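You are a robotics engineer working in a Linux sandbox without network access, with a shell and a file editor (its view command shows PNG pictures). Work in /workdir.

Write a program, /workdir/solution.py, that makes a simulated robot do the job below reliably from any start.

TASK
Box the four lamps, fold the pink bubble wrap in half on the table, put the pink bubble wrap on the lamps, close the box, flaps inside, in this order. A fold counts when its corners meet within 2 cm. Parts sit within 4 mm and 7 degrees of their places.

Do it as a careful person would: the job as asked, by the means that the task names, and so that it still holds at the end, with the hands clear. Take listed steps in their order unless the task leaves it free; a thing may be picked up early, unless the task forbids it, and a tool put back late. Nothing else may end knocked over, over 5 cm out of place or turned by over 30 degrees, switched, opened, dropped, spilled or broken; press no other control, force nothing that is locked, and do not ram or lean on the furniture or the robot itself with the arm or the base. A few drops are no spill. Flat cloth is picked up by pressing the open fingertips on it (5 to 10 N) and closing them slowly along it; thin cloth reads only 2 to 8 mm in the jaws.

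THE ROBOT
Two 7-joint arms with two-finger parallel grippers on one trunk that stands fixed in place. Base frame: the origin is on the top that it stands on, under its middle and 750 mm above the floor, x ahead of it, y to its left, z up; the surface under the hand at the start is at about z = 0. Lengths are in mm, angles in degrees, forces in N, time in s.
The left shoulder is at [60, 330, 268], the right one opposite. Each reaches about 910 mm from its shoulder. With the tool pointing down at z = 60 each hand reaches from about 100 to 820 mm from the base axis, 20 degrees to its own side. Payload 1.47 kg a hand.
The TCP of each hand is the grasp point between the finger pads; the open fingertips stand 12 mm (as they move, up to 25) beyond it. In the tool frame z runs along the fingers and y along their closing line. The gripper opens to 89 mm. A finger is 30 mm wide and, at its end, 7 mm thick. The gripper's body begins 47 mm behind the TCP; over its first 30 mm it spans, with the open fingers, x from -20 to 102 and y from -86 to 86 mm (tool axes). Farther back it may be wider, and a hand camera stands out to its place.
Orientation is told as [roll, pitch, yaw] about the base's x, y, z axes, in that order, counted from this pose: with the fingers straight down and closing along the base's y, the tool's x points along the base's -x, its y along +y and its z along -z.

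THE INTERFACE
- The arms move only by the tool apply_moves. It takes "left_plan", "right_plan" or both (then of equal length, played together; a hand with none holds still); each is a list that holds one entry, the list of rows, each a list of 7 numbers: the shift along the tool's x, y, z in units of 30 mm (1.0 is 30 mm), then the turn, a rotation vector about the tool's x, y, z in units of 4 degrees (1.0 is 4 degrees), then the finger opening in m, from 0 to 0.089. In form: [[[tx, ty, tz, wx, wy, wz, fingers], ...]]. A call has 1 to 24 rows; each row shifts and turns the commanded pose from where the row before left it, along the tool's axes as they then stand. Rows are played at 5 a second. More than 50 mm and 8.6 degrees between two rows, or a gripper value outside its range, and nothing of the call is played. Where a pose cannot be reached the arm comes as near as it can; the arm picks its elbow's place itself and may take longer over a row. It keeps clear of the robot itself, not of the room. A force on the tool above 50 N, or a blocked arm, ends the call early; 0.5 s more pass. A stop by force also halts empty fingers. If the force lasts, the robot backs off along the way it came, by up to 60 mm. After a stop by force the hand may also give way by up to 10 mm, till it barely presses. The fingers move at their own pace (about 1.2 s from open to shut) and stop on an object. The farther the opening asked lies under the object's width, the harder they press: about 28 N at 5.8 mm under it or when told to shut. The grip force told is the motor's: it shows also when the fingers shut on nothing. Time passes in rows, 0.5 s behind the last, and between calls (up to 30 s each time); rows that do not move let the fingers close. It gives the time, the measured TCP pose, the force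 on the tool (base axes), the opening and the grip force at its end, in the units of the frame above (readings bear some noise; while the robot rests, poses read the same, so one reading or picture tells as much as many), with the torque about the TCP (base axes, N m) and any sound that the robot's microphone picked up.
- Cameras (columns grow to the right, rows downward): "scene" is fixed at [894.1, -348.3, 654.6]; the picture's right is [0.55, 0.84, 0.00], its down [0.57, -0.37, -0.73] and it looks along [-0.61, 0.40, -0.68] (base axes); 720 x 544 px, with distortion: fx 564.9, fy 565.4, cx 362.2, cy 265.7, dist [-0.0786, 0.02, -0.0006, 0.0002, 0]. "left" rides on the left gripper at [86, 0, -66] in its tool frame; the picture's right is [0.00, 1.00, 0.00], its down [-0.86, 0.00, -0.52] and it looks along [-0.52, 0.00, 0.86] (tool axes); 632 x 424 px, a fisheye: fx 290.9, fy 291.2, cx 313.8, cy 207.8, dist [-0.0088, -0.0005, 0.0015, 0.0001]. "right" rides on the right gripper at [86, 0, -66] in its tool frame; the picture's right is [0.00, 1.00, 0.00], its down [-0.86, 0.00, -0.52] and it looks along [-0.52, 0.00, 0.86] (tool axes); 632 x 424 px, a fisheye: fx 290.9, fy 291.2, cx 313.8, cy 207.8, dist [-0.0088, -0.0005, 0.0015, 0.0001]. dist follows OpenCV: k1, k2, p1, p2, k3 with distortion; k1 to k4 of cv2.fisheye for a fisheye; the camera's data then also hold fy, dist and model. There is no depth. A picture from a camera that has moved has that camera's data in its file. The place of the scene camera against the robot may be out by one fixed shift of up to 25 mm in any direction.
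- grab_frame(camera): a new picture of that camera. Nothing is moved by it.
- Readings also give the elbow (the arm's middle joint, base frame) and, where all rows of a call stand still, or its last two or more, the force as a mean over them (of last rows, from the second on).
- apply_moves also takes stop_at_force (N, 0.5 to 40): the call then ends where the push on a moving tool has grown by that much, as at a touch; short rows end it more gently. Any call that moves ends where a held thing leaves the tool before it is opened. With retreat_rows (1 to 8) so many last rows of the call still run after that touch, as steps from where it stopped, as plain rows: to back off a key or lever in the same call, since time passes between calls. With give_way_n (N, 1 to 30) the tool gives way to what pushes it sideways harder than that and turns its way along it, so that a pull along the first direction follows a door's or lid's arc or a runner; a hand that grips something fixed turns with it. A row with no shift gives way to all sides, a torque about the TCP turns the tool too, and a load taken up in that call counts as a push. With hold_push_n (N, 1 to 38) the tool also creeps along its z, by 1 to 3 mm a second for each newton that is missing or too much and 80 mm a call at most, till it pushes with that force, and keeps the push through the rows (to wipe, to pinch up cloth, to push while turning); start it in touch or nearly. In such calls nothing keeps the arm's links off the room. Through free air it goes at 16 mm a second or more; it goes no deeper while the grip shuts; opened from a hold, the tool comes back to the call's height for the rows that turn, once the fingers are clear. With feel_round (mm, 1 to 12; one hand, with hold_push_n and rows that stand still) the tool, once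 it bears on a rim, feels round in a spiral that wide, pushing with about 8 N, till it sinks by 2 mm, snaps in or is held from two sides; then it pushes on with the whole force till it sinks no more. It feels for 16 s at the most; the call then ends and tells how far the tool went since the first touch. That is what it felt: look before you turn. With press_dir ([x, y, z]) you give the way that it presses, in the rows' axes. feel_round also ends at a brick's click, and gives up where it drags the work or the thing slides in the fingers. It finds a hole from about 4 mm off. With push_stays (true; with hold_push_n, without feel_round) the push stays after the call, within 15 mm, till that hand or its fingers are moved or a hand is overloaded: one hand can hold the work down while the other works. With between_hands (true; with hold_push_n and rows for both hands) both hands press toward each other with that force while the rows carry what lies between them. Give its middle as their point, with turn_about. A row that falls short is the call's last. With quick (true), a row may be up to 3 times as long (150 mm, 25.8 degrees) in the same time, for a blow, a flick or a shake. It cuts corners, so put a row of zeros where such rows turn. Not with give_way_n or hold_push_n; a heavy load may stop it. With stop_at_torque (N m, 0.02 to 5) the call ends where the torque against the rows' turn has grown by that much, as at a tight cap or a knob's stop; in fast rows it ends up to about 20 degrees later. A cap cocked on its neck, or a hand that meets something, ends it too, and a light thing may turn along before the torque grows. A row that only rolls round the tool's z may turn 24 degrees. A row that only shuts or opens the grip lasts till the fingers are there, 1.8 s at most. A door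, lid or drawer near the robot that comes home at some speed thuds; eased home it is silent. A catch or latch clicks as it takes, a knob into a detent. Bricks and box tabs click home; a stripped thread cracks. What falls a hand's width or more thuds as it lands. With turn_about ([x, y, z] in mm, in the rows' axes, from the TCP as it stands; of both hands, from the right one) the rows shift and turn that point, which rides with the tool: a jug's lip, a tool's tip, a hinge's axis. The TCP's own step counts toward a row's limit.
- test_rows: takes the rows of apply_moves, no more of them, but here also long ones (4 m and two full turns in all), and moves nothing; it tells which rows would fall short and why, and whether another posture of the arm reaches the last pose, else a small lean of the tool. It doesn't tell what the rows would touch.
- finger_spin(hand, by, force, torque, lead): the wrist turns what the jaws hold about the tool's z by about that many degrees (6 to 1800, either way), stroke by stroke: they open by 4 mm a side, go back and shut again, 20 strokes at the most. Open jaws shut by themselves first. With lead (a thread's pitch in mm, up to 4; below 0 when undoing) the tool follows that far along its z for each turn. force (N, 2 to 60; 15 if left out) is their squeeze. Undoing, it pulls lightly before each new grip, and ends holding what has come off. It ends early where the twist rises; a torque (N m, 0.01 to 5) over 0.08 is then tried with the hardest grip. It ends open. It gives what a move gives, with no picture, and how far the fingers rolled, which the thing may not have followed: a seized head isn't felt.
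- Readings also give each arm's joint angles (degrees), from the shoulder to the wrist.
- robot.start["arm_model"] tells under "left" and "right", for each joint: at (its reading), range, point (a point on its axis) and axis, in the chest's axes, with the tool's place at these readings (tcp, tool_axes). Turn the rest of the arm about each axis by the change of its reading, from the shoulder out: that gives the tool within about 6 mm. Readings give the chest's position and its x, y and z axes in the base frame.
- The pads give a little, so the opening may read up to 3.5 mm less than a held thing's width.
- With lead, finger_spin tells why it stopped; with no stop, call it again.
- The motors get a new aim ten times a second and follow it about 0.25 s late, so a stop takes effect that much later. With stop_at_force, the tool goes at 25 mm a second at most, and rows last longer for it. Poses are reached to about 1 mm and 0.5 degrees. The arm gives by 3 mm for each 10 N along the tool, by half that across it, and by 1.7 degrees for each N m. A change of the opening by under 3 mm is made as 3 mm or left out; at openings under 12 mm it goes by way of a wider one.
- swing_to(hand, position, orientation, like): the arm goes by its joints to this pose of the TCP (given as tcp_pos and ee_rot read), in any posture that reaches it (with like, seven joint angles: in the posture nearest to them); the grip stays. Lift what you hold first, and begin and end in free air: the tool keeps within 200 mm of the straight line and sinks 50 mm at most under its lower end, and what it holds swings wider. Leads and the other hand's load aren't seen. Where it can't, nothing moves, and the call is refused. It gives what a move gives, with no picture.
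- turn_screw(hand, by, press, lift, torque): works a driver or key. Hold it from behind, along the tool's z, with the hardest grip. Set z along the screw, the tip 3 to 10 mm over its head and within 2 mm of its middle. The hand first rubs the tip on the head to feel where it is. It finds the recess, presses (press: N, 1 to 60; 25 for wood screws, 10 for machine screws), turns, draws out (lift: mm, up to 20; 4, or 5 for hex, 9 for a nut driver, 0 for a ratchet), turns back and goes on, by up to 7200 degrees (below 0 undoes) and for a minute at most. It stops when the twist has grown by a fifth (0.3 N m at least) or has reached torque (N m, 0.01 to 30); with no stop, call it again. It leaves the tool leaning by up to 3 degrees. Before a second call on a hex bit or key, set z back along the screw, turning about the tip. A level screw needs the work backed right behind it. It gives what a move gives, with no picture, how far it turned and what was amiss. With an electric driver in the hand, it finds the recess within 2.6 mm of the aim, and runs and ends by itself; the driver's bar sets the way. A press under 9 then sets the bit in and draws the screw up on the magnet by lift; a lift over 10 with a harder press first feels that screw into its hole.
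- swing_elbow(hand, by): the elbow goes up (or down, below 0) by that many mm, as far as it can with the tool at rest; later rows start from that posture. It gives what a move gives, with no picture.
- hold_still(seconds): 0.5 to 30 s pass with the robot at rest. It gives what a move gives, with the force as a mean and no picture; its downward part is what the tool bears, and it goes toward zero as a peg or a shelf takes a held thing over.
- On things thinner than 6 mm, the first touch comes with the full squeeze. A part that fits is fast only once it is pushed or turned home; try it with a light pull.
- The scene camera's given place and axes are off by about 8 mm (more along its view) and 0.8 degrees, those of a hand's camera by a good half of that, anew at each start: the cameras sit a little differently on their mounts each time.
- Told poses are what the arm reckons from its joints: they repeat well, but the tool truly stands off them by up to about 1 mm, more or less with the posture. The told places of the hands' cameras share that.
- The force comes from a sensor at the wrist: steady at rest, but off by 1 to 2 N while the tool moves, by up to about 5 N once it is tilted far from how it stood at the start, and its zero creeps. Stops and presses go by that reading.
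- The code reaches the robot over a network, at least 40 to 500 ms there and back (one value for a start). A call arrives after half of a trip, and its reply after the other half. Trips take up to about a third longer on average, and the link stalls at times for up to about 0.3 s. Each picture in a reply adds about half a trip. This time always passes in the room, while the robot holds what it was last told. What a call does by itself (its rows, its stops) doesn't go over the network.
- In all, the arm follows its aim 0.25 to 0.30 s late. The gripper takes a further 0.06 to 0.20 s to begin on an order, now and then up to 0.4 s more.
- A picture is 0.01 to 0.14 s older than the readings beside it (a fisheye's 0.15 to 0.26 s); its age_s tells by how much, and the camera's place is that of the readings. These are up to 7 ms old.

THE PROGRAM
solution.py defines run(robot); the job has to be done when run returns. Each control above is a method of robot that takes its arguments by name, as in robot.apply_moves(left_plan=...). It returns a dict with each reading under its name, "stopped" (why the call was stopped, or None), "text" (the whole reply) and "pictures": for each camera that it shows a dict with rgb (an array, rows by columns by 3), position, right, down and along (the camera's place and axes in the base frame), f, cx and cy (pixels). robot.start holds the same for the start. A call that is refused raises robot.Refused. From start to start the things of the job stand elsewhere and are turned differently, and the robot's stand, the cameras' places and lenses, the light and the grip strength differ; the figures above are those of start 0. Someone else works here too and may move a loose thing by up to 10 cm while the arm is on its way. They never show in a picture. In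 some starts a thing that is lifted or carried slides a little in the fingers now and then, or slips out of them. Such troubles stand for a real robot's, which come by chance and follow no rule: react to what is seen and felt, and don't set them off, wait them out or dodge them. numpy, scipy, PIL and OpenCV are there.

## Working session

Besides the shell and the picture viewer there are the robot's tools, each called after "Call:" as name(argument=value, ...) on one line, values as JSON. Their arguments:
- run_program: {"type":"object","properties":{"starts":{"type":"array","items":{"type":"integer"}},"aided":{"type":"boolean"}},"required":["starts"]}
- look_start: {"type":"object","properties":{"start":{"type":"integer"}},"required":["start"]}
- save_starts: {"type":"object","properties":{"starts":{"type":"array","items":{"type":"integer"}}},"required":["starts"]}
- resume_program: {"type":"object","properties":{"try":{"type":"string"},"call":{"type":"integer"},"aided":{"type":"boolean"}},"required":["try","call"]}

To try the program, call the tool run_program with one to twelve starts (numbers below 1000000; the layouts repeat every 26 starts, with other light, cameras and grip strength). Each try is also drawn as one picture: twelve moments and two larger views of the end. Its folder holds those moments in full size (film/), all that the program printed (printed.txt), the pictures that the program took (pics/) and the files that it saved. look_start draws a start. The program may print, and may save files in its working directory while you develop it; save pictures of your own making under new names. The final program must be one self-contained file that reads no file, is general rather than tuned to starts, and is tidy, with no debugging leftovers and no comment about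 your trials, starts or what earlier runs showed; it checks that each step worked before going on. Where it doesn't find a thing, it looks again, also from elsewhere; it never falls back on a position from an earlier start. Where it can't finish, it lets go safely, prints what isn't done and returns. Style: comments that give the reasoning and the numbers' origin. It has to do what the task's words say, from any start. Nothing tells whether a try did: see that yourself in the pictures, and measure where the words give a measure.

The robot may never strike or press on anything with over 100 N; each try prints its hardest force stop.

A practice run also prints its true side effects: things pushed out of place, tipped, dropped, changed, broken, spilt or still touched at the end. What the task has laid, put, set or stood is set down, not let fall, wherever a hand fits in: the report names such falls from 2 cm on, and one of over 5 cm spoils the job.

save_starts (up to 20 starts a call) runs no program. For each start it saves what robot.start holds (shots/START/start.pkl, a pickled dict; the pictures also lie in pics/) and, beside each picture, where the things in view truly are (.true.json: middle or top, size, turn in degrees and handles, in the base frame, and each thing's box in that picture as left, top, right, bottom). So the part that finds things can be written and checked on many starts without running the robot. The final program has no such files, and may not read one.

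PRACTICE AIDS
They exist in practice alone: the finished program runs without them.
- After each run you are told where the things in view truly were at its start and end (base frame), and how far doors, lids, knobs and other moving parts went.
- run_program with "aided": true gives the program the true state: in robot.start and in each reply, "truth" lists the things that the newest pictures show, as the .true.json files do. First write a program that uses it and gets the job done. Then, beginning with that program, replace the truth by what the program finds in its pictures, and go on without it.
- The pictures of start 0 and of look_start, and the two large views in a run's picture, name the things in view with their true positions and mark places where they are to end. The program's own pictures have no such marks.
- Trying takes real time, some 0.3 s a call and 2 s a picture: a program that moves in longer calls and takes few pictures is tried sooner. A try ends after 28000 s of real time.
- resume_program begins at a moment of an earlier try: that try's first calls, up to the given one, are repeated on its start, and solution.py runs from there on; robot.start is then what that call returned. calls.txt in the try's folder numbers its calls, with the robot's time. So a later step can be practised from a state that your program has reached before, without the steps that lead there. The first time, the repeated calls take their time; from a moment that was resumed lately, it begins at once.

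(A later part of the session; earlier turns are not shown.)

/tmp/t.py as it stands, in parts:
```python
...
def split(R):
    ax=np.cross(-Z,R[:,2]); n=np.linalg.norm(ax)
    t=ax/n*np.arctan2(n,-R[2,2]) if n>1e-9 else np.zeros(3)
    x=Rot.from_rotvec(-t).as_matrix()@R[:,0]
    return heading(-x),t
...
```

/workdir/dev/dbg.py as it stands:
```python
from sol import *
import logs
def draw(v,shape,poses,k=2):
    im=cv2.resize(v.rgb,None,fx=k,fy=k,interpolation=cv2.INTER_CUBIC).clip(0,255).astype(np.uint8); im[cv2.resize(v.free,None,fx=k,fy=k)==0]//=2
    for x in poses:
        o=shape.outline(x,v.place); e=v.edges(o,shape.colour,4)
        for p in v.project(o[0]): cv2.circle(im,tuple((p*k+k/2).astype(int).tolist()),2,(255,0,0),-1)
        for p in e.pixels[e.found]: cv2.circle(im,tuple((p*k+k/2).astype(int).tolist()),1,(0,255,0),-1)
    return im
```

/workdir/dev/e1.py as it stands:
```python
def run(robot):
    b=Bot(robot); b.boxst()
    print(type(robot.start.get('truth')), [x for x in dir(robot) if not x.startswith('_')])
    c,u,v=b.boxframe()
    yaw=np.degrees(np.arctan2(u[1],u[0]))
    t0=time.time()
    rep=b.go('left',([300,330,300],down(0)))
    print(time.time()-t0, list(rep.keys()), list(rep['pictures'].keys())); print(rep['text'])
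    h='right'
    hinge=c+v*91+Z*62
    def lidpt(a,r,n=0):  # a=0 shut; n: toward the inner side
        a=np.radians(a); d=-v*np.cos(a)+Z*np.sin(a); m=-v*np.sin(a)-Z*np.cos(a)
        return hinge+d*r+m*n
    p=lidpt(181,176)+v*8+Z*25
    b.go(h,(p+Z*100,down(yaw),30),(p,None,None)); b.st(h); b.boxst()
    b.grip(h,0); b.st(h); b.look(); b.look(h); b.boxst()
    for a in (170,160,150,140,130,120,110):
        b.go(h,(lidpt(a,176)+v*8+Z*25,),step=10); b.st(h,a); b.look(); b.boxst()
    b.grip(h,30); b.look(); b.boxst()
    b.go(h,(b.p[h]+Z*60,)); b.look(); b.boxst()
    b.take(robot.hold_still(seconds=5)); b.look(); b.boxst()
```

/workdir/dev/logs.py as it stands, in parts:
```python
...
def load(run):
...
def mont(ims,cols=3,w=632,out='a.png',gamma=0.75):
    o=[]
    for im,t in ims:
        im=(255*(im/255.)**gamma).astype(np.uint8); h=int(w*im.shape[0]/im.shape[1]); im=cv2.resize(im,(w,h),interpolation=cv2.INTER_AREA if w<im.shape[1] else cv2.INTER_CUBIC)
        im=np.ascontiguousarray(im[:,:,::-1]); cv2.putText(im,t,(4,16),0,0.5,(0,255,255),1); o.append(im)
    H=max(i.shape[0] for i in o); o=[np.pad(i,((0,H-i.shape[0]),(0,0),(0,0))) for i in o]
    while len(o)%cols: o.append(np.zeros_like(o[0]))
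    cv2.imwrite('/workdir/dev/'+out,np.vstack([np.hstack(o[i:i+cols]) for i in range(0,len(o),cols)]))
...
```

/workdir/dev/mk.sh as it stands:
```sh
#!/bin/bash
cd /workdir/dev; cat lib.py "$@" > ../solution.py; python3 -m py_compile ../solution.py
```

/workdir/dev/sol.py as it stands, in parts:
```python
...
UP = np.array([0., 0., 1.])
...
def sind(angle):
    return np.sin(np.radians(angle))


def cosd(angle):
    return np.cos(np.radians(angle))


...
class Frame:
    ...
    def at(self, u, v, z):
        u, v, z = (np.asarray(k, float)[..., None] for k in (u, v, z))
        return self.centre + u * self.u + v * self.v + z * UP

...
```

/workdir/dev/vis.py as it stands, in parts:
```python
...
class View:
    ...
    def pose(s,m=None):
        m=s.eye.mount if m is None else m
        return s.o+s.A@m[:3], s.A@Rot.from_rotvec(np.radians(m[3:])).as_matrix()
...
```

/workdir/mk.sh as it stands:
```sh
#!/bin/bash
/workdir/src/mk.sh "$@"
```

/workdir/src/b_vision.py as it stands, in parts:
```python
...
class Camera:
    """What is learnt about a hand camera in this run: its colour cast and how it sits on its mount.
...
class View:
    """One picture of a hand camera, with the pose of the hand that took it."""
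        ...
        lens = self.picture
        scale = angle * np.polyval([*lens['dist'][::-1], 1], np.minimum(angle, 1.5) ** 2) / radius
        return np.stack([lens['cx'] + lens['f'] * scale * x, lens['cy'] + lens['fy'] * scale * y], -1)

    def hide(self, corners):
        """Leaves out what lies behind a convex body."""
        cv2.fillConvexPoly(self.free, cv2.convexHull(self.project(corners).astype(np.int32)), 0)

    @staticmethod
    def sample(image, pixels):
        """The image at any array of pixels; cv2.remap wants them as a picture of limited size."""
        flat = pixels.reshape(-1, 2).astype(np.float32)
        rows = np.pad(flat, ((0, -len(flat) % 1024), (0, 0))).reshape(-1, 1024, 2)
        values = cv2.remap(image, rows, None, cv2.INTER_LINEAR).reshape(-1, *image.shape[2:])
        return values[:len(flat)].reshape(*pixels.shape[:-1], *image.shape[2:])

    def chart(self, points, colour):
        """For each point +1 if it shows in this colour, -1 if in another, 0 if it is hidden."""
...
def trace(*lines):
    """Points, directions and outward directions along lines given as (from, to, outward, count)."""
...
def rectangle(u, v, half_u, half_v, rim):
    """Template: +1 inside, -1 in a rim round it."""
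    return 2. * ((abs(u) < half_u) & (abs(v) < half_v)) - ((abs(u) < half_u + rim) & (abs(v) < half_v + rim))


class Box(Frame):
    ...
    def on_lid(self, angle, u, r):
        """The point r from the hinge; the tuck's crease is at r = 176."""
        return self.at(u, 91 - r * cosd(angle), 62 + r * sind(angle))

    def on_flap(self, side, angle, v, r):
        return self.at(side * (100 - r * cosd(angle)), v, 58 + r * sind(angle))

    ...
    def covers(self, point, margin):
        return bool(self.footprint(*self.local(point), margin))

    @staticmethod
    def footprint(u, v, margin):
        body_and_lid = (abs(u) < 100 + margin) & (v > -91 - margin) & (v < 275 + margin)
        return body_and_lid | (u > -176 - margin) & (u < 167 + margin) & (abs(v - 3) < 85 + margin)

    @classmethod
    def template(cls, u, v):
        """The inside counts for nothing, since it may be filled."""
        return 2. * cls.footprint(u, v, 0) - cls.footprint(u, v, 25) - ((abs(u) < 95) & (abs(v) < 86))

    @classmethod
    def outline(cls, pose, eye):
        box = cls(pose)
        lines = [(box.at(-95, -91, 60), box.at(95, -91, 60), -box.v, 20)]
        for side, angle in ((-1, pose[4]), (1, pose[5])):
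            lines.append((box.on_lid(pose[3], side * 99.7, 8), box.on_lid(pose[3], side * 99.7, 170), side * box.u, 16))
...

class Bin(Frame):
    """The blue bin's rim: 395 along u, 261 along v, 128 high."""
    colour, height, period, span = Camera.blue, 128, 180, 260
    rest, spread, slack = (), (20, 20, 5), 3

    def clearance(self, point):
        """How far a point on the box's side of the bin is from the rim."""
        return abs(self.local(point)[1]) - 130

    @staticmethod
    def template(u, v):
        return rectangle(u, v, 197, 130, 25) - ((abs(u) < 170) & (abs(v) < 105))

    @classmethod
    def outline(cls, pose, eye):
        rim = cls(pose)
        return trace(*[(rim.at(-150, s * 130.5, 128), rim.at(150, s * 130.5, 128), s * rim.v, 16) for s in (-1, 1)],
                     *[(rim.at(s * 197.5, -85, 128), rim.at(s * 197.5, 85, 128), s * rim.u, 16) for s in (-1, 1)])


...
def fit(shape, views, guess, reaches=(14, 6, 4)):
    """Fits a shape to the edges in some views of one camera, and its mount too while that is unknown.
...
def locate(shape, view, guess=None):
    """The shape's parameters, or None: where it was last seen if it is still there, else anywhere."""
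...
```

```bash
cd /workdir; ls runs | tail -40 | tr '\n' ' '; echo; ls runs/047_start8 runs/045*; cat runs/047_start*/out.txt | head -60; cat src/mk.sh; cat x/e1.py
```

```text
036_start18 036_start20 036_start4 036_start6 037_start20 037_start22 037_start24 037_start6 037_start9 038_start12 038_start18 038_start20 038_start4 039_start12 040_start12 041_start2 041_start20 041_start27 041_start38 041_start4 041_start6 042_start27 043_start4 044_start0 044_start3 045_start0 046_start11 046_start13 046_start18 046_start24 046_start5 046_start7 047_start1 047_start10 047_start14 047_start15 047_start16 047_start20 047_start8 047_start9 
runs/045_start0:
calls.txt
film
film.png
log.pkl
notes.txt
pics
printed.txt
solution.py
states.pkl

runs/047_start8:
calls.txt
film
film.png
log.pkl
notes.txt
out.txt
pics
printed.txt
solution.py
states.pkl
trace.txt
first s 2 | held dx -19 dy  -4 rot  -4 gap 21 yaw   0 | free dx -16 dy -12 rot   0 gap 20 yaw   0 [  1.1 182.1 135.9]
  even dx -14 dy   7 rot   3 gap 17 yaw  -1 | dx -14 dy   7 rot   3 gap 17 yaw  -1 [  0.2 182.6 130.4]
  dyaw -13 du 0 out 0.0 | held dx -12 dy  -5 rot   8 gap 16 yaw   9 | free dx -17 dy   4 rot   6 gap 19 yaw   8 [  8.9 184.  128.9]
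  dyaw -13 du 0 out 0.0 | held dx -13 dy  -6 rot  11 gap 18 yaw   9 | free dx -20 dy   6 rot   8 gap 23 yaw   9 [  9.3 175.8 127.5]
  dyaw -26 du 0 out 0.35 | held dx -16 dy  -2 rot   9 gap 18 yaw  17 | free dx -28 dy   4 rot  -1 gap 29 yaw  18 [ 18.3 176.  126. ]
  dyaw 0 du -20 out 0.7 | held dx -29 dy  -0 rot   0 gap 31 yaw   6 | free dx -21 dy   8 rot  13 gap 27 yaw   6 [  6.8 172.7 126.9]
  dyaw 0 du 0 out 0.7 | held dx -17 dy   0 rot  16 gap 20 yaw   4 | free dx -23 dy   9 rot  12 gap 28 yaw   5 [  5.  175.4 126. ]
first s 0 | held dx -12 dy  -2 rot   3 gap 14 yaw   0 | free dx -16 dy   8 rot   0 gap 19 yaw  -0 [  0.1 183.3 132.5]
  dyaw 0 du -20 out 0.0 | held dx -39 dy   1 rot -27 gap 42 yaw   1 | free dx -27 dy  10 rot  -8 gap 30 yaw   1 [  1.5 174.  131.2]
  dyaw -26 du 0 out 0.0 | held dx -24 dy  -3 rot  -7 gap 25 yaw  23 | free dx -28 dy  11 rot  -2 gap 30 yaw  23 [ 23.4 175.6 130.8]
  dyaw 0 du -20 out 0.0 | held dx -38 dy  -2 rot -12 gap 40 yaw   3 | free dx -30 dy   7 rot   0 gap 31 yaw   3 [  3.1 193.3 128.8]
  dyaw -26 du 0 out 0.35 | held dx -30 dy  -2 rot  -2 gap 30 yaw  21 | free dx -30 dy   9 rot   4 gap 33 yaw  21 [ 21.9 193.9 129.3]
  dyaw -13 du 0 out 0.7 | held dx -28 dy   0 rot   6 gap 29 yaw   8 | free dx -28 dy   8 rot  10 gap 32 yaw   8 [  8.7 176.4 127.7]
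first s 0 | held dx -15 dy  -1 rot  -1 gap 16 yaw   0 | free dx -12 dy -12 rot   4 gap 18 yaw  -0 [  1.5 179.2 135.6]
  even dx -10 dy  -2 rot   8 gap 12 yaw  -1 | dx  -9 dy   7 rot  11 gap 17 yaw  -1 [ -0.7 178.8 131.5]
  dyaw -26 du -20 out 0.35 | held dx -12 dy  -6 rot   5 gap 15 yaw  19 | free dx -21 dy  -5 rot   0 gap 21 yaw  19 [ 18.8 183.3 133.7]
  dyaw 0 du 20 out 0.0 | held dx  -7 dy  -4 rot  18 gap 16 yaw  -1 | free dx -17 dy   1 rot   8 gap 18 yaw  -1 [  1.  173.2 130. ]
  dyaw -13 du 20 out 0.35 | held dx  -4 dy  -1 rot  20 gap 13 yaw   2 | free dx -14 dy   3 rot  10 gap 16 yaw   2 [  3.5 183.3 128.9]
  dyaw -26 du 20 out 0.0 | held dx  -3 dy  -0 rot  19 gap 12 yaw  16 | free dx  -8 dy   4 rot  17 gap 16 yaw  16 [ 18.1 178.7 129.8]
  dyaw -26 du 0 out 0.35 | held dx  -7 dy   0 rot  15 gap 13 yaw  18 | free dx  -8 dy   5 rot  19 gap 18 yaw  18 [ 19.8 176.8 130.2]
first s 2 | held dx -20 dy  -5 rot  -7 gap 22 yaw   0 | free dx -17 dy -12 rot  -3 gap 21 yaw   0 [  0.1 182.4 137.4]
  even dx -15 dy  -5 rot   1 gap 16 yaw  -0 | dx -14 dy   3 rot   3 gap 16 yaw  -0 [  0.3 181.9 130.5]
  dyaw -13 du 0 out 0.35 | held dx -11 dy  -8 rot   7 gap 17 yaw   9 | free dx -15 dy  -4 rot   5 gap 17 yaw   8 [ 10.4 181.3 132.3]
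  dyaw -26 du 0 out 0.35 | held dx -13 dy  -9 rot   4 gap 17 yaw  22 | free dx -16 dy  -7 rot   4 gap 18 yaw  22 [ 23.6 181.  132.1]
  dyaw 0 du 0 out 0.7 | held dx -11 dy  -9 rot  10 gap 19 yaw   3 | free dx -13 dy  -8 rot   9 gap 18 yaw   3 [  6.4 181.2 132.7]
  dyaw -26 du 20 out 0.35 | held dx -14 dy  -7 rot   5 gap 17 yaw  17 | free dx -19 dy  -4 rot   2 gap 20 yaw  17 [ 18.2 185.4 130. ]
  dyaw 0 du 0 out 0.35 | held dx -14 dy  -8 rot  12 gap 20 yaw   4 | free dx -17 dy   2 rot   9 gap 18 yaw   4 [  5.6 185.7 126.2]
first s 0 | held dx -16 dy  -4 rot  -2 gap 17 yaw  -2 | free dx -11 dy   8 rot   9 gap 18 yaw  -3 [ -1.8 181.3 130.6]
  dyaw -26 du -20 out 0.0 | held dx -11 dy -10 rot   7 gap 18 yaw  17 | free dx -12 dy   3 rot  14 gap 17 yaw  17 [ 19.9 178.7 129.5]
  dyaw -26 du 0 out 0.35 | held dx  -9 dy  -7 rot  12 gap 16 yaw  21 | free dx -20 dy   3 rot   4 gap 22 yaw  21 [ 21.7 184.5 128.4]
  dyaw -26 du 0 out 0.7 | held dx  -9 dy  -6 rot  13 gap 16 yaw  22 | free dx -20 dy  -1 rot   3 gap 21 yaw  23 [ 24.4 185.1 128.2]
  dyaw 0 du 20 out 0.35 | held dx  -8 dy  -7 rot  19 gap 18 yaw  -1 | free dx -14 dy   1 rot  15 gap 17 yaw  -1 [  3.  184.  127.4]
  dyaw 0 du 0 out 0.35 | held dx  -4 dy  -7 rot  26 gap 21 yaw  -4 | free dx -13 dy   2 rot  19 gap 18 yaw  -4 [  0.3 182.9 127.6]
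first s 0 | held dx -13 dy  -6 rot   1 gap 16 yaw  -0 | free dx -13 dy -13 rot   2 gap 19 yaw  -1 [  0.3 179.4 138.6]
  even dx -12 dy  -5 rot   4 gap 14 yaw  -2 | dx -10 dy   3 rot   6 gap 13 yaw  -2 [ -0.9 179.  130.8]
  dyaw 0 du -20 out 0.0 | held dx -20 dy  -8 rot  -2 gap 22 yaw   3 | free dx -17 dy   2 rot   5 gap 19 yaw   3 [  4.6 183.2 129.5]
  dyaw -26 du 0 out 0.7 | held dx -13 dy  -6 rot   5 gap 17 yaw  22 | free dx -17 dy  -2 rot   5 gap 18 yaw  21 [ 23.4 182.5 130.5]
  dyaw -26 du -20 out 0.0 | held dx -11 dy  -9 rot  11 gap 18 yaw  22 | free dx -21 dy  -4 rot   3 gap 22 yaw  22 [ 23.4 184.3 131. ]
  dyaw -13 du 0 out 0.7 | held dx  -5 dy  -8 rot  21 gap 19 yaw  10 | free dx -11 dy  -3 rot  16 gap 15 yaw  10 [ 14.5 179.7 129.9]
  dyaw -13 du 0 out 0.7 | held dx  -7 dy  -7 rot  20 gap 19 yaw   7 | free dx -12 dy  -3 rot  18 gap 17 yaw   6 [ 11.4 181.  129.1]
first s 2 | held dx -16 dy  -4 rot  -2 gap 18 yaw  -1 | free dx -19 dy -13 rot  -5 gap 24 yaw  -1 [ -1.6 183.1 137.7]
  even dx -16 dy  -4 rot   1 gap 17 yaw  -3 | dx -14 dy   5 rot   3 gap 16 yaw  -3 [ -2.5 181.5 130.8]
  dyaw 0 du 0 out 0.0 | held dx  -6 dy  -4 rot  16 gap 14 yaw  -1 | free dx -12 dy   5 rot  11 gap 17 yaw  -2 [ -0.6 182.1 128.6]
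  dyaw -26 du 0 out 0.0 | held dx -11 dy  -4 rot  10 gap 15 yaw  20 | free dx -15 dy   3 rot  11 gap 18 yaw  20 [ 22.  182.2 127.5]
  dyaw 0 du 0 out 0.0 | held dx -10 dy  -3 rot  15 gap 15 yaw   4 | free dx -17 dy   8 rot  12 gap 23 yaw   4 [  4.9 185.2 127.7]
  dyaw 0 du 0 out 0.0 | held dx  -8 dy  -0 rot  23 gap 15 yaw   2 | free dx -17 dy  11 rot  15 gap 25 yaw   1 [  1.7 186.  127.8]
  dyaw -26 du 20 out 0.35 | held dx -13 dy   4 rot  19 gap 20 yaw  14 | free dx -21 dy  12 rot  10 gap 28 yaw  14 [ 14.8 178.3 127.9]
#!/bin/bash
# mk.sh [extra files] : practice build ; mk.sh final : the final file
cd /workdir/src
if [ "$1" = final ]; then cat a_geom.py b_vision.py c_arms.py d_job.py > ../solution.py; else cat a_geom.py b_vision.py c_arms.py d_job.py z_harness.py "$@" > ../solution.py; fi
cat a_geom.py b_vision.py c_arms.py d_job.py > /workdir/dev/sol.py
python3 -m py_compile ../solution.py
def body(job):
    arms = job.arms
    job.take_by_fold()
    arms.go('left', To(opening=0, rows=5)); print('w', arms.width('left'), arms.squeeze('left'))
    arms.opening['left'] = 0
    box = Box(job.box); axes = leaning(box.yaw + 180, box.v, 45)
    def tip_at(v, z): return To(box.at(0, v, z) - lower_tip(axes, 7), axes)
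    arms.go('left', tip_at(-25, 245), step=20); arms.wait(1); arms.look('left')
    print('hang', (np.array(TRUTH['pink bubble wrap']['own_corners'])-arms.tcp('left')).round().tolist())
    arms.go('left', *[tip_at(v, z) for v, z in ((-25, 205), (-22, 175), (0, 125), (25, 85), (50, 56))], step=12); arms.look('left'); print('down', wst())
    arms.go('left', *closing_about(box.at(0, 50, 56), axes, 7, 70, 8))
    here = arms.place['left']
    arms.go('left', To(here + box.v * 25 + UP * 10), To(here + box.v * 45 + UP * 30), step=10)
    arms.shift('left', box.v * 90 + UP * 120, step=20)
    print(job.wrap_is_inside(job.see_box()), wst())
    job.close_box()
```

```bash
cd /workdir; python3 - <<'E'
import json,glob
f=sorted(glob.glob('shots/0/pics/*scene*.true.json'))[0]
d=json.load(open(f))
for t in (d if isinstance(d,list) else d.get('things',d)):
    print(json.dumps(t)[:600])
E
```

```text
{"name": "mailer box", "centre": [399.0, -199.0, 30.0], "size": [200.0, 182.0, 60.0], "yaw": -13.0, "tilt": 0, "foot_top_z": [0.0, 60.0], "box": [174, 275, 339, 445]}
{"name": "long wrapped lamp", "centre": [286.0, 256.0, 21.0], "size": [51.0, 170.0, 42.0], "yaw": -87.0, "tilt": 0, "foot_top_z": [0.0, 42.0], "box": [421, 182, 497, 239]}
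{"name": "short wrapped lamp", "centre": [324.0, 176.0, 21.0], "size": [44.0, 134.0, 42.0], "yaw": -92.0, "tilt": 0, "foot_top_z": [0.0, 42.0], "box": [407, 210, 466, 264]}
{"name": "long wrapped lamp", "centre": [296.0, 108.0, 21.0], "size": [40.0, 171.0, 42.0], "yaw": -88.0, "tilt": 0, "foot_top_z": [0.0, 42.0], "box": [358, 211, 412, 253]}
{"name": "long wrapped lamp", "centre": [316.0, -1.0, 21.0], "size": [51.0, 158.0, 42.0], "yaw": -100.0, "tilt": 0, "foot_top_z": [0.0, 42.0], "box": [318, 237, 358, 267]}
{"name": "pink bubble wrap", "centre": [540.0, 115.0, 2.0], "corners": [[622.0, -40.0, 2.0], [622.0, 270.0, 2.0], [458.0, 270.0, 2.0], [458.0, -40.0, 3.0]], "top_z": 3.0, "own_corners": [[458.0, 270.0, 2.0], [458.0, -40.0, 3.0], [622.0, -40.0, 2.0], [622.0, 270.0, 2.0]], "lies_open": 1.0, "box": [389, 267, 606, 430]}
{"name": "table", "top": [350.0, 50.0, 0.0], "size": [1460.0, 800.0], "yaw": -90.0}
{"name": "lamps", "top": [399.0, -199.0, 45.0], "size": [190.0, 172.0], "yaw": -13.0}
{"name": "mailer box lid", "centre": [440.0, -23.0, 60.0], "handles": [[458.0, 55.0, 58.0]], "moves": "turns", "axis": [-0.97, 0.23, 0.0], "pivot": [420.0, -110.0, 62.0], "now": 180.9, "shut_open": [0.0, 180.0], "box": [298, 249, 466, 378]}
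{"name": "mailer box left flap", "centre": [266.0, -165.0, 58.0], "handles": [[233.0, -160.0, 57.0]], "moves": "turns", "axis": [-0.23, -0.97, 0.0], "pivot": [302.0, -176.0, 58.0], "now": 180.1, "shut_open": [0.0, 180.0], "box": [176, 245, 295, 304]}
{"name": "mailer box tuck flap", "centre": [460.0, 68.0, 74.0], "handles": [[462.0, 71.0, 80.0]], "moves": "turns", "axis": [0.97, -0.23, 0.0], "pivot": [460.0, 62.0, 60.0], "now": 68.0, "shut_open": [90.0, 0.0], "box": [408, 237, 472, 341]}
{"name": "mailer box right flap", "centre": [529.0, -226.0, 76.0], "handles": [[557.0, -236.0, 90.0]], "moves": "turns", "axis": [0.23, 0.97, 0.0], "pivot": [496.0, -221.0, 58.0], "now": 152.1, "shut_open": [0.0, 180.0], "box": [200, 380, 353, 455]}
{"name": "white weighing tray", "centre": [295.0, 358.0, 13.0], "size": [100.0, 200.0, 25.0], "yaw": -90.0, "tilt": 0, "foot_top_z": [0.0, 25.0], "box": [449, 161, 557, 237]}
{"name": "green pass sticker", "centre": [350.0, 459.0, 1.0], "size": [36.0, 36.0, 0.0], "yaw": -70.0, "tilt": 0, "foot_top_z": [1.0, 1.0], "box": [548, 195, 567, 206]}
{"name": "green pass sticker", "centre": [300.0, 455.0, 1.0], "size": [36.0, 36.0, 0.0], "yaw": -80.0, "tilt": 0, "foot_top_z": [1.0, 1.0], "box": [528, 183, 547, 193]}
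{"name": "sticker sheet", "centre": [300.0, 455.0, 0.0], "size": [70.0, 160.0, 0.0], "yaw": -86.0, "tilt": 0, "foot_top_z": [0.0, 0.0], "box": [504, 164, 580, 214]}
```

View /workdir/runs/045_start0/film.png

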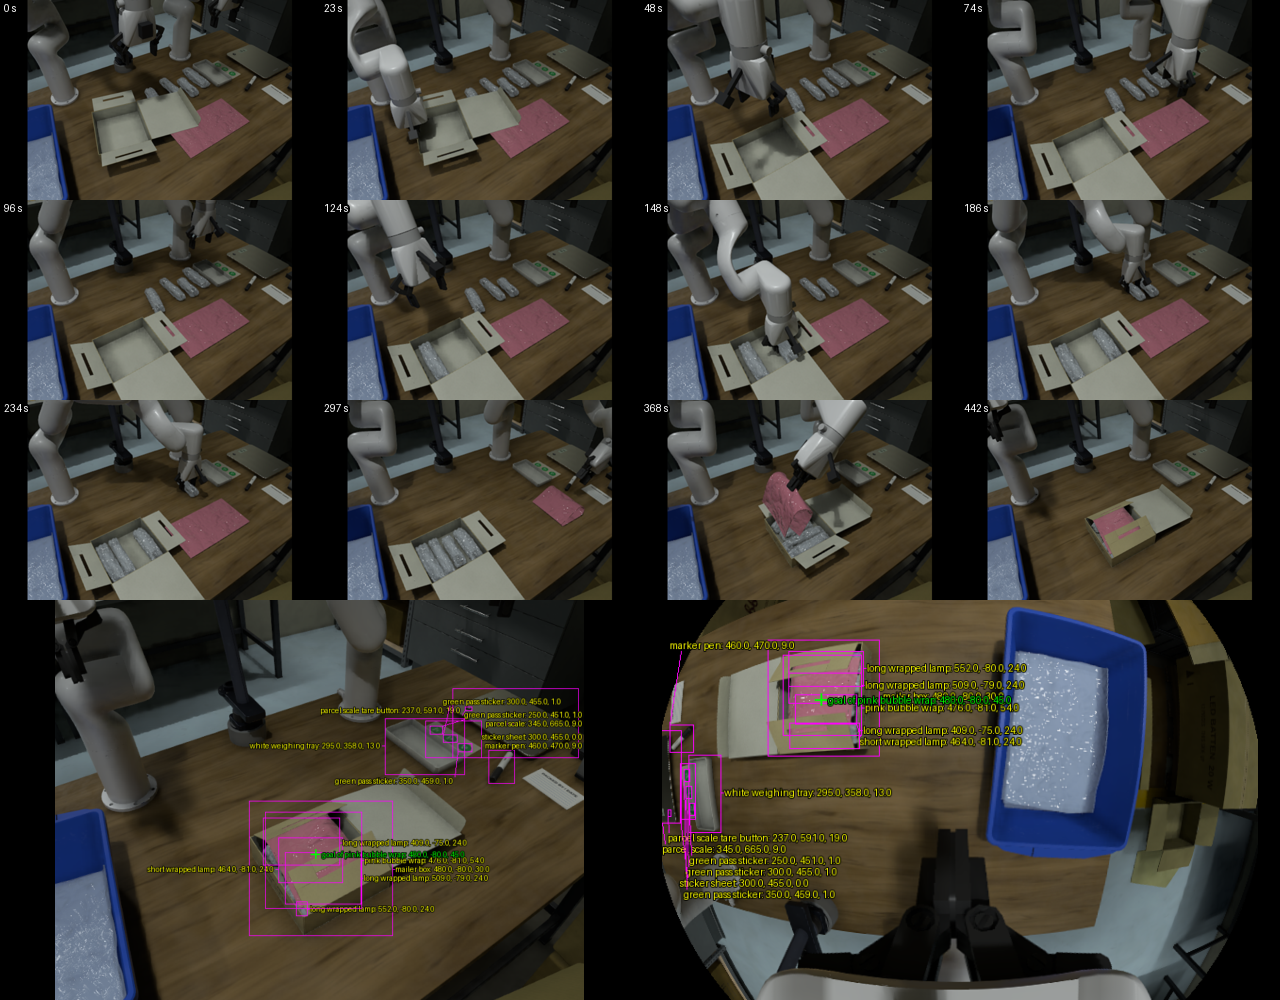

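```bash
cd /workdir/dev; cat ../runs/045_start0/printed.txt | tail -30; cat ../runs/045_start0/notes.txt; python3 - <<'E'
import logs
ims=[(e['pic']['rgb'],e['tag']) for e in logs.load('045_start0')]
ims+=[(e['pic']['rgb'],e['tag']) for e in logs.load('047_start10') if e['tag']=='see_fold'][:3]
logs.mont(ims,3,632)
E
```

```text
044_start0:214
w 6.8 18.2
hang [[-89.0, -33.0, -128.0], [-98.0, -72.0, -117.0], [66.0, -77.0, -131.0], [66.0, -27.0, -159.0]]
down wrap top75 d(2, -20)(1, 6) gaps 21 10 in box (-91,-56,42) (-92,-77,45) (73,-80,47) (70,-86,39)
True wrap top88 d(-7, -5)(-7, 14) gaps 10 17 in box (-86,-59,41) (-94,-63,45) (71,-67,49) (77,-82,44)
SETBACK the open box is not to be seen
take_by_fold 215-221 t362 [533.7 360.3   1.1 176.7 131.8] w16.0 wrap top279 d(-22, -50)(-22, -73) gaps 58 80
see_box 232-236 t390 [480.7 -81.6   0.  185.8 180.8 152.8] boxerr [ 0.7 -0.6  0. ] le181 li186 ri153 tu68 170(72,1,24) 134(-16,-1,24) 171(29,1,24) 158(-71,4,24)
wrap_is_inside 236-236 t390 True wrap top88 d(-7, -5)(-7, 14) gaps 10 17 in box (-86,-59,41) (-94,-63,45) (71,-67,49) (77,-82,44) boxerr [ 0.7 -0.6  0. ] le181 li186 ri153 tu68
  see_box 236-239 t392 [480.7 -81.6   0.  185.9 180.8 153. ] boxerr [ 0.7 -0.6  0. ] le181 li186 ri153 tu68 170(72,1,24) 134(-16,-1,24) 171(29,1,24) 158(-71,4,24)
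  fold_flap 239-245 t409  wrap top93 d(2, -8)(0, 22) gaps 10 26 in box (-86,-57,42) (-84,-66,45) (79,-61,58) (76,-83,44) boxerr [ 0.7 -1.6  1. ] le36 li186 ri153 tu68
  fold_flap 245-252 t426  wrap top75 d(-3, -4)(-4, 20) gaps 7 22 in box (-89,-61,41) (-93,-65,45) (72,-62,50) (74,-84,44) boxerr [ 0.7 -1.6  0. ] le36 li186 ri34 tu68
      see_box 252 SETBACK the open box is not to be seen
    see_flaps 252 SETBACK the open box is not to be seen
  close_box 236 SETBACK the open box is not to be seenTraceback (most recent call last):
  File "<stdin>", line 2, in <module>
  File "/workdir/dev/logs.py", line 8, in load
    assert e['cam'] in os.path.basename(f),(e['cam'],f)
           ^^^^^^^^^^^^^^^^^^^^^^^^^^^^^^^
AssertionError: ('right', '/workdir/runs/045_start0/pics/269_left.png')
```

```bash
cd /workdir/dev; ls ../runs/045_start0/pics | tail -22 | tr '\n' ' '; python3 - <<'E'
import logs,cv2,glob,os
fs=sorted(glob.glob('../runs/045_start0/pics/*.png'),key=lambda f:int(os.path.basename(f).split('_')[0]))[-8:]
ims=[(cv2.imread(f)[:,:,::-1],os.path.basename(f)) for f in fs[:6]]
ims+=[(e['pic']['rgb'],e['tag']) for e in logs.load('047_start10') if e['tag']=='see_fold'][:3]
logs.mont(ims,3,632)
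E
```

```text
252_left.json 252_left.png 266_left.json 266_left.png 269_left.json 269_left.png 277_right.json 277_right.png 280_right.json 280_right.png 298_right.json 298_right.png 302_right.json 302_right.png 305_right.json 305_right.png 308_right.json 308_right.png 
```

View /workdir/dev/a.png

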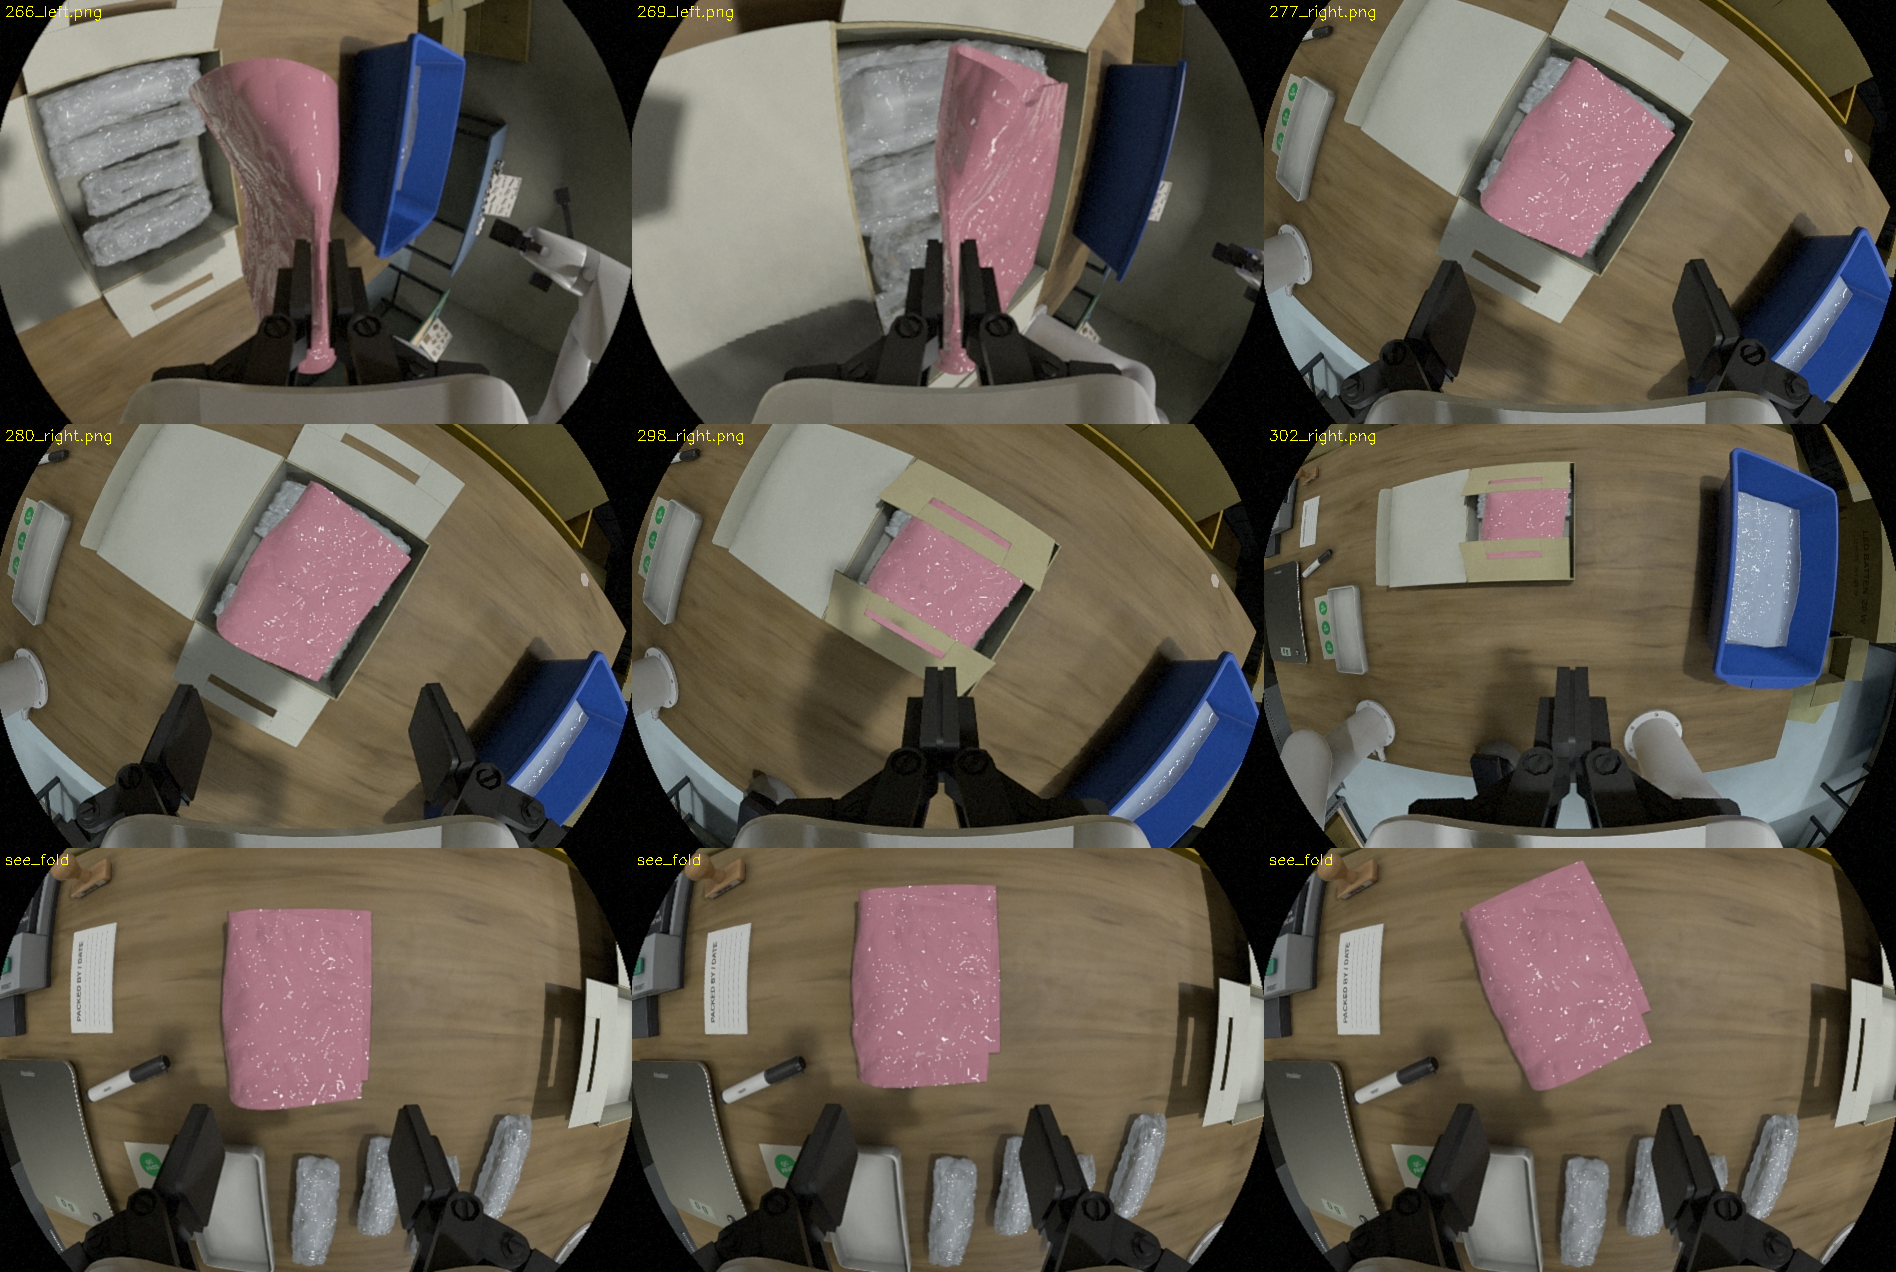

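```bash
cd /workdir/runs; for d in 02[5-9]* 03* 04[0-3]*; do if grep -qi "lid\|tuck" $d/printed.txt 2>/dev/null; then echo "== $d"; tail -4 $d/printed.txt | cut -c1-260; fi; done | tail -70; grep -h "hand [1-9][0-9][0-9]" */trace.txt | cut -c1-170 | head -30
```

```text
== 029_start12
z40 BOX 380 -153 0 le1.0 li0.2 ri1.0 tu87.3
z80 BOX 380 -153 0 le1.0 li0.2 ri1.0 tu87.3
 box [ 380. -153.] 0 [('170', 73, 0, 24, 2, 0), ('134', -18, -1, 24, -2, 0), ('171', 30, 0, 24, -1, 0), ('158', -71, -1, 24, 3, 0)]
{"name": "mailer box lid", "centre": [380.0, -151.0, 62.0], "handles": [[380.0, -232.0, 63.0]], "moves": "turns", "axis": [-1.0, 0.0, 0.0], "pivot": [381.0, -62.0, 62.0], "now": 0.2, "shut_open": [0.0, 180.0]}
== 038_start12
free BOX 405 -134 -1 le164.0 li0.8 ri150.7 tu87.9
later BOX 405 -134 -1 le164.0 li0.8 ri150.7 tu87.9
END top59 z 45 49 48 43 yaw0 d (-8, -5) (-9, 9) gaps 10 14
   own (-76, -60) (-84, -65) (78, -48) (88, -58) outline (88, -58) (78, 78) (-92, 67) (-84, -65)
== 038_start18
free BOX 403 -34 -1 le167.9 li0.0 ri151.8 tu87.1
later BOX 403 -34 -1 le167.9 li0.0 ri151.8 tu87.1
END top58 z 45 50 46 32 yaw-7 d (-8, -3) (-8, 11) gaps 10 19
   own (-85, -64) (-93, -66) (70, -71) (76, -83) outline (88, 52) (-85, 65) (-93, -66) (76, -83)
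== 038_start4
free BOX 406 67 0 le165.1 li0.0 ri152.1 tu87.1
later BOX 406 67 0 le165.1 li0.0 ri152.1 tu87.1
END top11 z 2 3 2 2 yaw0 d (-16, -267) (-16, -275) gaps 267 275
   own (-84, -124) (-100, -391) (65, -399) (81, -124) outline (81, -124) (-84, -124) (-100, -391) (65, -399)
== 039_start12
free BOX 402 -167 -1 le2.0 li18.6 ri2.0 tu76.2
later BOX 402 -167 -1 le2.0 li18.6 ri2.0 tu76.2
END top58 z 45 49 49 42 yaw-2 d (1, -7) (-2, 20) gaps 9 22
   own (-75, -54) (-73, -62) (88, -38) (90, -59) outline (90, -59) (87, 82) (-88, 70) (-73, -62)
== 040_start12
free BOX 400 -166 -1 le1.0 li0.3 ri1.0 tu87.4
later BOX 400 -166 -1 le1.0 li0.3 ri1.0 tu87.4
END top57 z 45 49 49 42 yaw-2 d (-3, -3) (-6, 19) gaps 6 22
   own (-73, -53) (-77, -56) (86, -38) (92, -58) outline (92, -58) (89, 83) (-85, 75) (-77, -56)
== 041_start2
lid35 BOX 402 -85 -1 le-0.0 li40.1 ri-0.0 tu78.6
bent BOX 404 -90 -2 le1.6 li12.5 ri1.6 tu22.2
later BOX 404 -89 -2 le1.1 li1.8 ri1.1 tu88.8
END top57 z 43 47 48 41 yaw-2 d (0, -12) (-2, 17) gaps 13 19
== 041_start27
lid35 BOX 402 -189 -1 le-0.0 li40.9 ri-0.0 tu78.7
bent BOX 403 -197 -2 le1.6 li12.1 ri1.6 tu27.2
later BOX 403 -196 -2 le1.1 li2.6 ri1.1 tu89.5
END top58 z 43 47 46 40 yaw-4 d (-1, -11) (-3, 17) gaps 12 19
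== 041_start38
lid35 BOX 401 -168 0 le-0.0 li35.3 ri-0.0 tu67.8
bent BOX 401 -168 0 le1.6 li12.4 ri1.6 tu21.2
later BOX 401 -166 0 le1.0 li0.2 ri1.0 tu87.3
END top14 z 2 3 2 2 yaw10 d (-22, -269) (-22, -275) gaps 271 277
== 041_start4
lid35 BOX 401 7 -1 le-0.0 li41.7 ri-0.0 tu78.9
bent BOX 403 4 -2 le1.6 li12.5 ri1.6 tu22.1
later BOX 403 6 -2 le1.1 li2.0 ri1.1 tu89.0
END top57 z 46 48 46 41 yaw-6 d (16, -16) (14, 12) gaps 24 20
== 042_start27
lid35 BOX 402 -197 -1 le-0.0 li43.3 ri-0.0 tu78.7
  HEARD thud 345.5
lid12 top59 z 43 46 46 40 yaw-1 d (-3, -11) (-5, 9) gaps 12 13
   own (-71, -69) (-75, -80) (88, -60) (93, -70) outline (93, -70) (84, 69) (-87, 53) (-75, -80)
== 043_start4
lid35 BOX 400 31 -1 le-0.0 li35.3 ri-0.0 tu67.9
lid4 BOX 400 31 -1 le1.2 li4.2 ri1.2 tu67.9
lid top57 z 46 49 46 41 yaw-6 d (7, -7) (6, 10) gaps 11 14
   own (-88, -53) (-80, -61) (84, -59) (76, -69) outline (84, 75) (-81, 79) (-80, -61) (76, -69)
15 ['drag_box'] pink bubble wrap [540.0, 15.0, 2.0] -> [549.0, 17.0, 2.0] hand 356 [250. 590. 320.] [ 411. -309.   71.]
97 [] pink bubble wrap [550.0, 180.0, 16.0] -> [549.0, 190.0, 16.0] hand 125 [539. 247. 127.] [ 330. -480.  300.]
112 [] pink bubble wrap [550.0, 183.0, 16.0] -> [548.0, 193.0, 16.0] hand 124 [539. 246. 127.] [ 330. -480.  300.]
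67 [] pink bubble wrap [540.0, 264.0, 17.0] -> [540.0, 269.0, 17.0] hand 152 [539. 379. 122.] [ 330. -480.  300.]
68 ['see_fold'] pink bubble wrap [540.0, 269.0, 17.0] -> [540.0, 273.0, 17.0] hand 216 [540. 378. 205.] [ 330. -480.  300.]
82 [] pink bubble wrap [561.0, 272.0, 15.0] -> [562.0, 281.0, 16.0] hand 129 [540. 344. 127.] [ 330. -480.  300.]
112 [] pink bubble wrap [572.0, 276.0, 15.0] -> [573.0, 279.0, 14.0] hand 134 [540. 343. 126.] [ 330. -480.  300.]
15 ['drag_box'] pink bubble wrap [540.0, 115.0, 2.0] -> [550.0, 117.0, 2.0] hand 359 [249. 590. 320.] [ 411. -213.   71.]
109 [] pink bubble wrap [523.0, 282.0, 15.0] -> [524.0, 286.0, 15.0] hand 126 [540. 342. 127.] [ 330. -480.  300.]
139 [] pink bubble wrap [543.0, 275.0, 15.0] -> [542.0, 278.0, 14.0] hand 130 [539. 342. 127.] [ 330. -480.  300.]
139 [] pink bubble wrap [542.0, 227.0, 15.0] -> [541.0, 230.0, 16.0] hand 136 [539. 310. 127.] [ 330. -480.  300.]
154 [] pink bubble wrap [548.0, 228.0, 15.0] -> [547.0, 233.0, 15.0] hand 135 [540. 309. 126.] [ 330. -480.  300.]
15 ['drag_box'] pink bubble wrap [540.0, 15.0, 2.0] -> [552.0, 17.0, 2.0] hand 354 [250. 590. 320.] [ 374. -290.   71.]
68 [] pink bubble wrap [536.0, 168.0, 16.0] -> [536.0, 172.0, 17.0] hand 152 [538. 282. 123.] [ 330. -480.  300.]
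69 ['see_fold'] pink bubble wrap [536.0, 172.0, 17.0] -> [536.0, 178.0, 16.0] hand 217 [538. 282. 206.] [ 330. -480.  300.]
83 [] pink bubble wrap [579.0, 187.0, 16.0] -> [579.0, 192.0, 15.0] hand 132 [538. 248. 127.] [ 330. -480.  300.]
128 [] pink bubble wrap [526.0, 187.0, 14.0] -> [526.0, 191.0, 14.0] hand 137 [540. 266. 128.] [ 330. -480.  300.]
143 [] pink bubble wrap [542.0, 181.0, 14.0] -> [542.0, 186.0, 14.0] hand 138 [540. 266. 127.] [ 330. -480.  300.]
94 [] pink bubble wrap [563.0, 374.0, 15.0] -> [563.0, 381.0, 15.0] hand 130 [539. 442. 127.] [ 330. -480.  300.]
102 [] pink bubble wrap [543.0, 225.0, 16.0] -> [544.0, 233.0, 16.0] hand 127 [540. 294. 127.] [ 330. -480.  300.]
117 [] pink bubble wrap [563.0, 236.0, 17.0] -> [561.0, 241.0, 16.0] hand 126 [539. 295. 127.] [ 330. -480.  300.]
132 [] pink bubble wrap [548.0, 233.0, 16.0] -> [547.0, 238.0, 16.0] hand 125 [541. 295. 127.] [ 330. -480.  300.]
147 [] pink bubble wrap [545.0, 232.0, 16.0] -> [544.0, 237.0, 16.0] hand 125 [540. 294. 126.] [ 330. -480.  300.]
```

```bash
cd /workdir/src; cp d_job.py d_job.bak1; cp b_vision.py b_vision.bak1; python3 - <<'E'
import re
s=open('b_vision.py').read()
old=s[s.index("    @classmethod\n    def outline(cls, pose, eye):\n        box = cls(pose)"):s.index("class Bin(Frame)")]
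new='''    def lid_sides(self, angle):
        return [(self.on_lid(angle, side * 99.7, 8), self.on_lid(angle, side * 99.7, 170), side * self.u, 16)
                for side in (-1, 1)]

    @classmethod
    def outline(cls, pose, eye):
        box = cls(pose)
        lines = [(box.at(-95, -91, 60), box.at(95, -91, 60), -box.v, 20), *box.lid_sides(pose[3])]
        for side, angle in ((-1, pose[4]), (1, pose[5])):
            # A flap's ends, its free edge and the sides of its slot.
            for v0, r0, v1, r1, out, count in (
                    (-82, 8, -82, 72, -box.v, 10), (87.2, 12, 87.2, 72, box.v, 10),
                    (-77, 76, 82, 76, side * box.u, 16),
                    (-35, 42.8, 42, 42.8, side * box.u, 8), (-35, 53.9, 42, 53.9, -side * box.u, 8)):
                lines.append((box.on_flap(side, angle, v0, r0), box.on_flap(side, angle, v1, r1), out, count))
        return trace(*lines)


class OpenLid(Box):
    """The box at its closing place, known by its lid alone, so that the flaps may stand anyhow."""
    period = 60

    @staticmethod
    def template(u, v):
        return rectangle(u, v - 185, 100, 94, 25) * (v > 91)

    @classmethod
    def outline(cls, pose, eye):
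        """The lid's sides and the end of the tuck, which is 30 long and stands at 68 degrees to the lid."""
        box, bend = cls(pose), pose[3] - 68
        end = box.on_lid(pose[3], 0, 176) + 30 * (UP * sind(bend) - box.v * cosd(bend))
        return trace((end - box.u * 75, end + box.u * 75, box.v, 20), *box.lid_sides(pose[3]))


'''
s=s.replace(old,new)
s=s.replace('''    @staticmethod
    def sample(image, pixels):''','''    def hide_colour(self, colour):
        self.free[cv2.dilate(colour(self.camera, self.smooth), np.ones((5, 5))) > .5] = 0

    @staticmethod
    def sample(image, pixels):''')
open('b_vision.py','w').write(s)
E
./mk.sh; cd ../dev; cat > t20.py <<'E'
from dbg import *
import pickle,json,glob,os
np.set_printoptions(precision=2,suppress=True,linewidth=200)
L=pickle.load(open('../runs/045_start0/log.pkl','rb'))
fs=sorted(glob.glob('../runs/045_start0/pics/*.png'),key=lambda f:int(os.path.basename(f).split('_')[0]))[-len(L):]
ims=[]
for e,f in zip(L,fs):
    pic=json.load(open(f[:-4]+'.json')); pic['rgb']=cv2.imread(f)[:,:,::-1].copy()
    cam=Camera(); vars(cam).update(e['camera']); T=e['truth']; b=T['mailer box']; v=View(cam,pic,e['p'],e['R'],e['g'])
    xt=np.array([*b['centre'][:2],b['yaw'],T['mailer box lid']['now'],T['mailer box left flap']['now'],T['mailer box right flap']['now']])
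    sh=OpenLid if e['cam']=='right' else Box
    if sh is Box: v.hide_colour(Camera.pink)
    x,s=fit(sh,[v],xt); y=locate(sh,v); print(e['tag'],e['cam'],x-xt,s,None if y is None else (y-xt)[:4]); ims.append((draw(v,sh,[x]),e['tag']))
logs.mont([ims[i] for i in (0,1,3,4)],2,800)
E
python3 t20.py
```

```text
 left [-2.11 -1.45  0.11 -1.35 -2.24  1.76] 0.5897435897435898 [-2.03 -1.43  0.11 -1.53]
 left [-1.42  5.57 -0.9   0.36  0.    0.08] 0.25 None
see_box right [1.   1.24 0.15 0.45 0.   0.  ] 1.0 [1.   1.1  0.15 0.4 ]
see_box right [0.89 1.17 0.11 0.45 0.   0.  ] 1.0 [0.89 1.05 0.11 0.41]
see_box right [ 0.82  1.11 -0.17  0.52  0.    0.  ] 1.0 [ 0.81  0.89 -0.18  0.45]
see_box right [ 0.21  0.15 -0.26  0.    0.    0.  ] 1.0 [ 0.3  -0.31 -0.23 -0.18]
see_box right [ 1.73  0.75 -0.2  -0.11  0.    0.  ] 1.0 [ 1.77  0.56 -0.18 -0.25]
see_box right [-0.47  1.59 -0.43  0.36  0.    0.  ] 1.0 [-0.36  0.83 -0.38  0.15]
```

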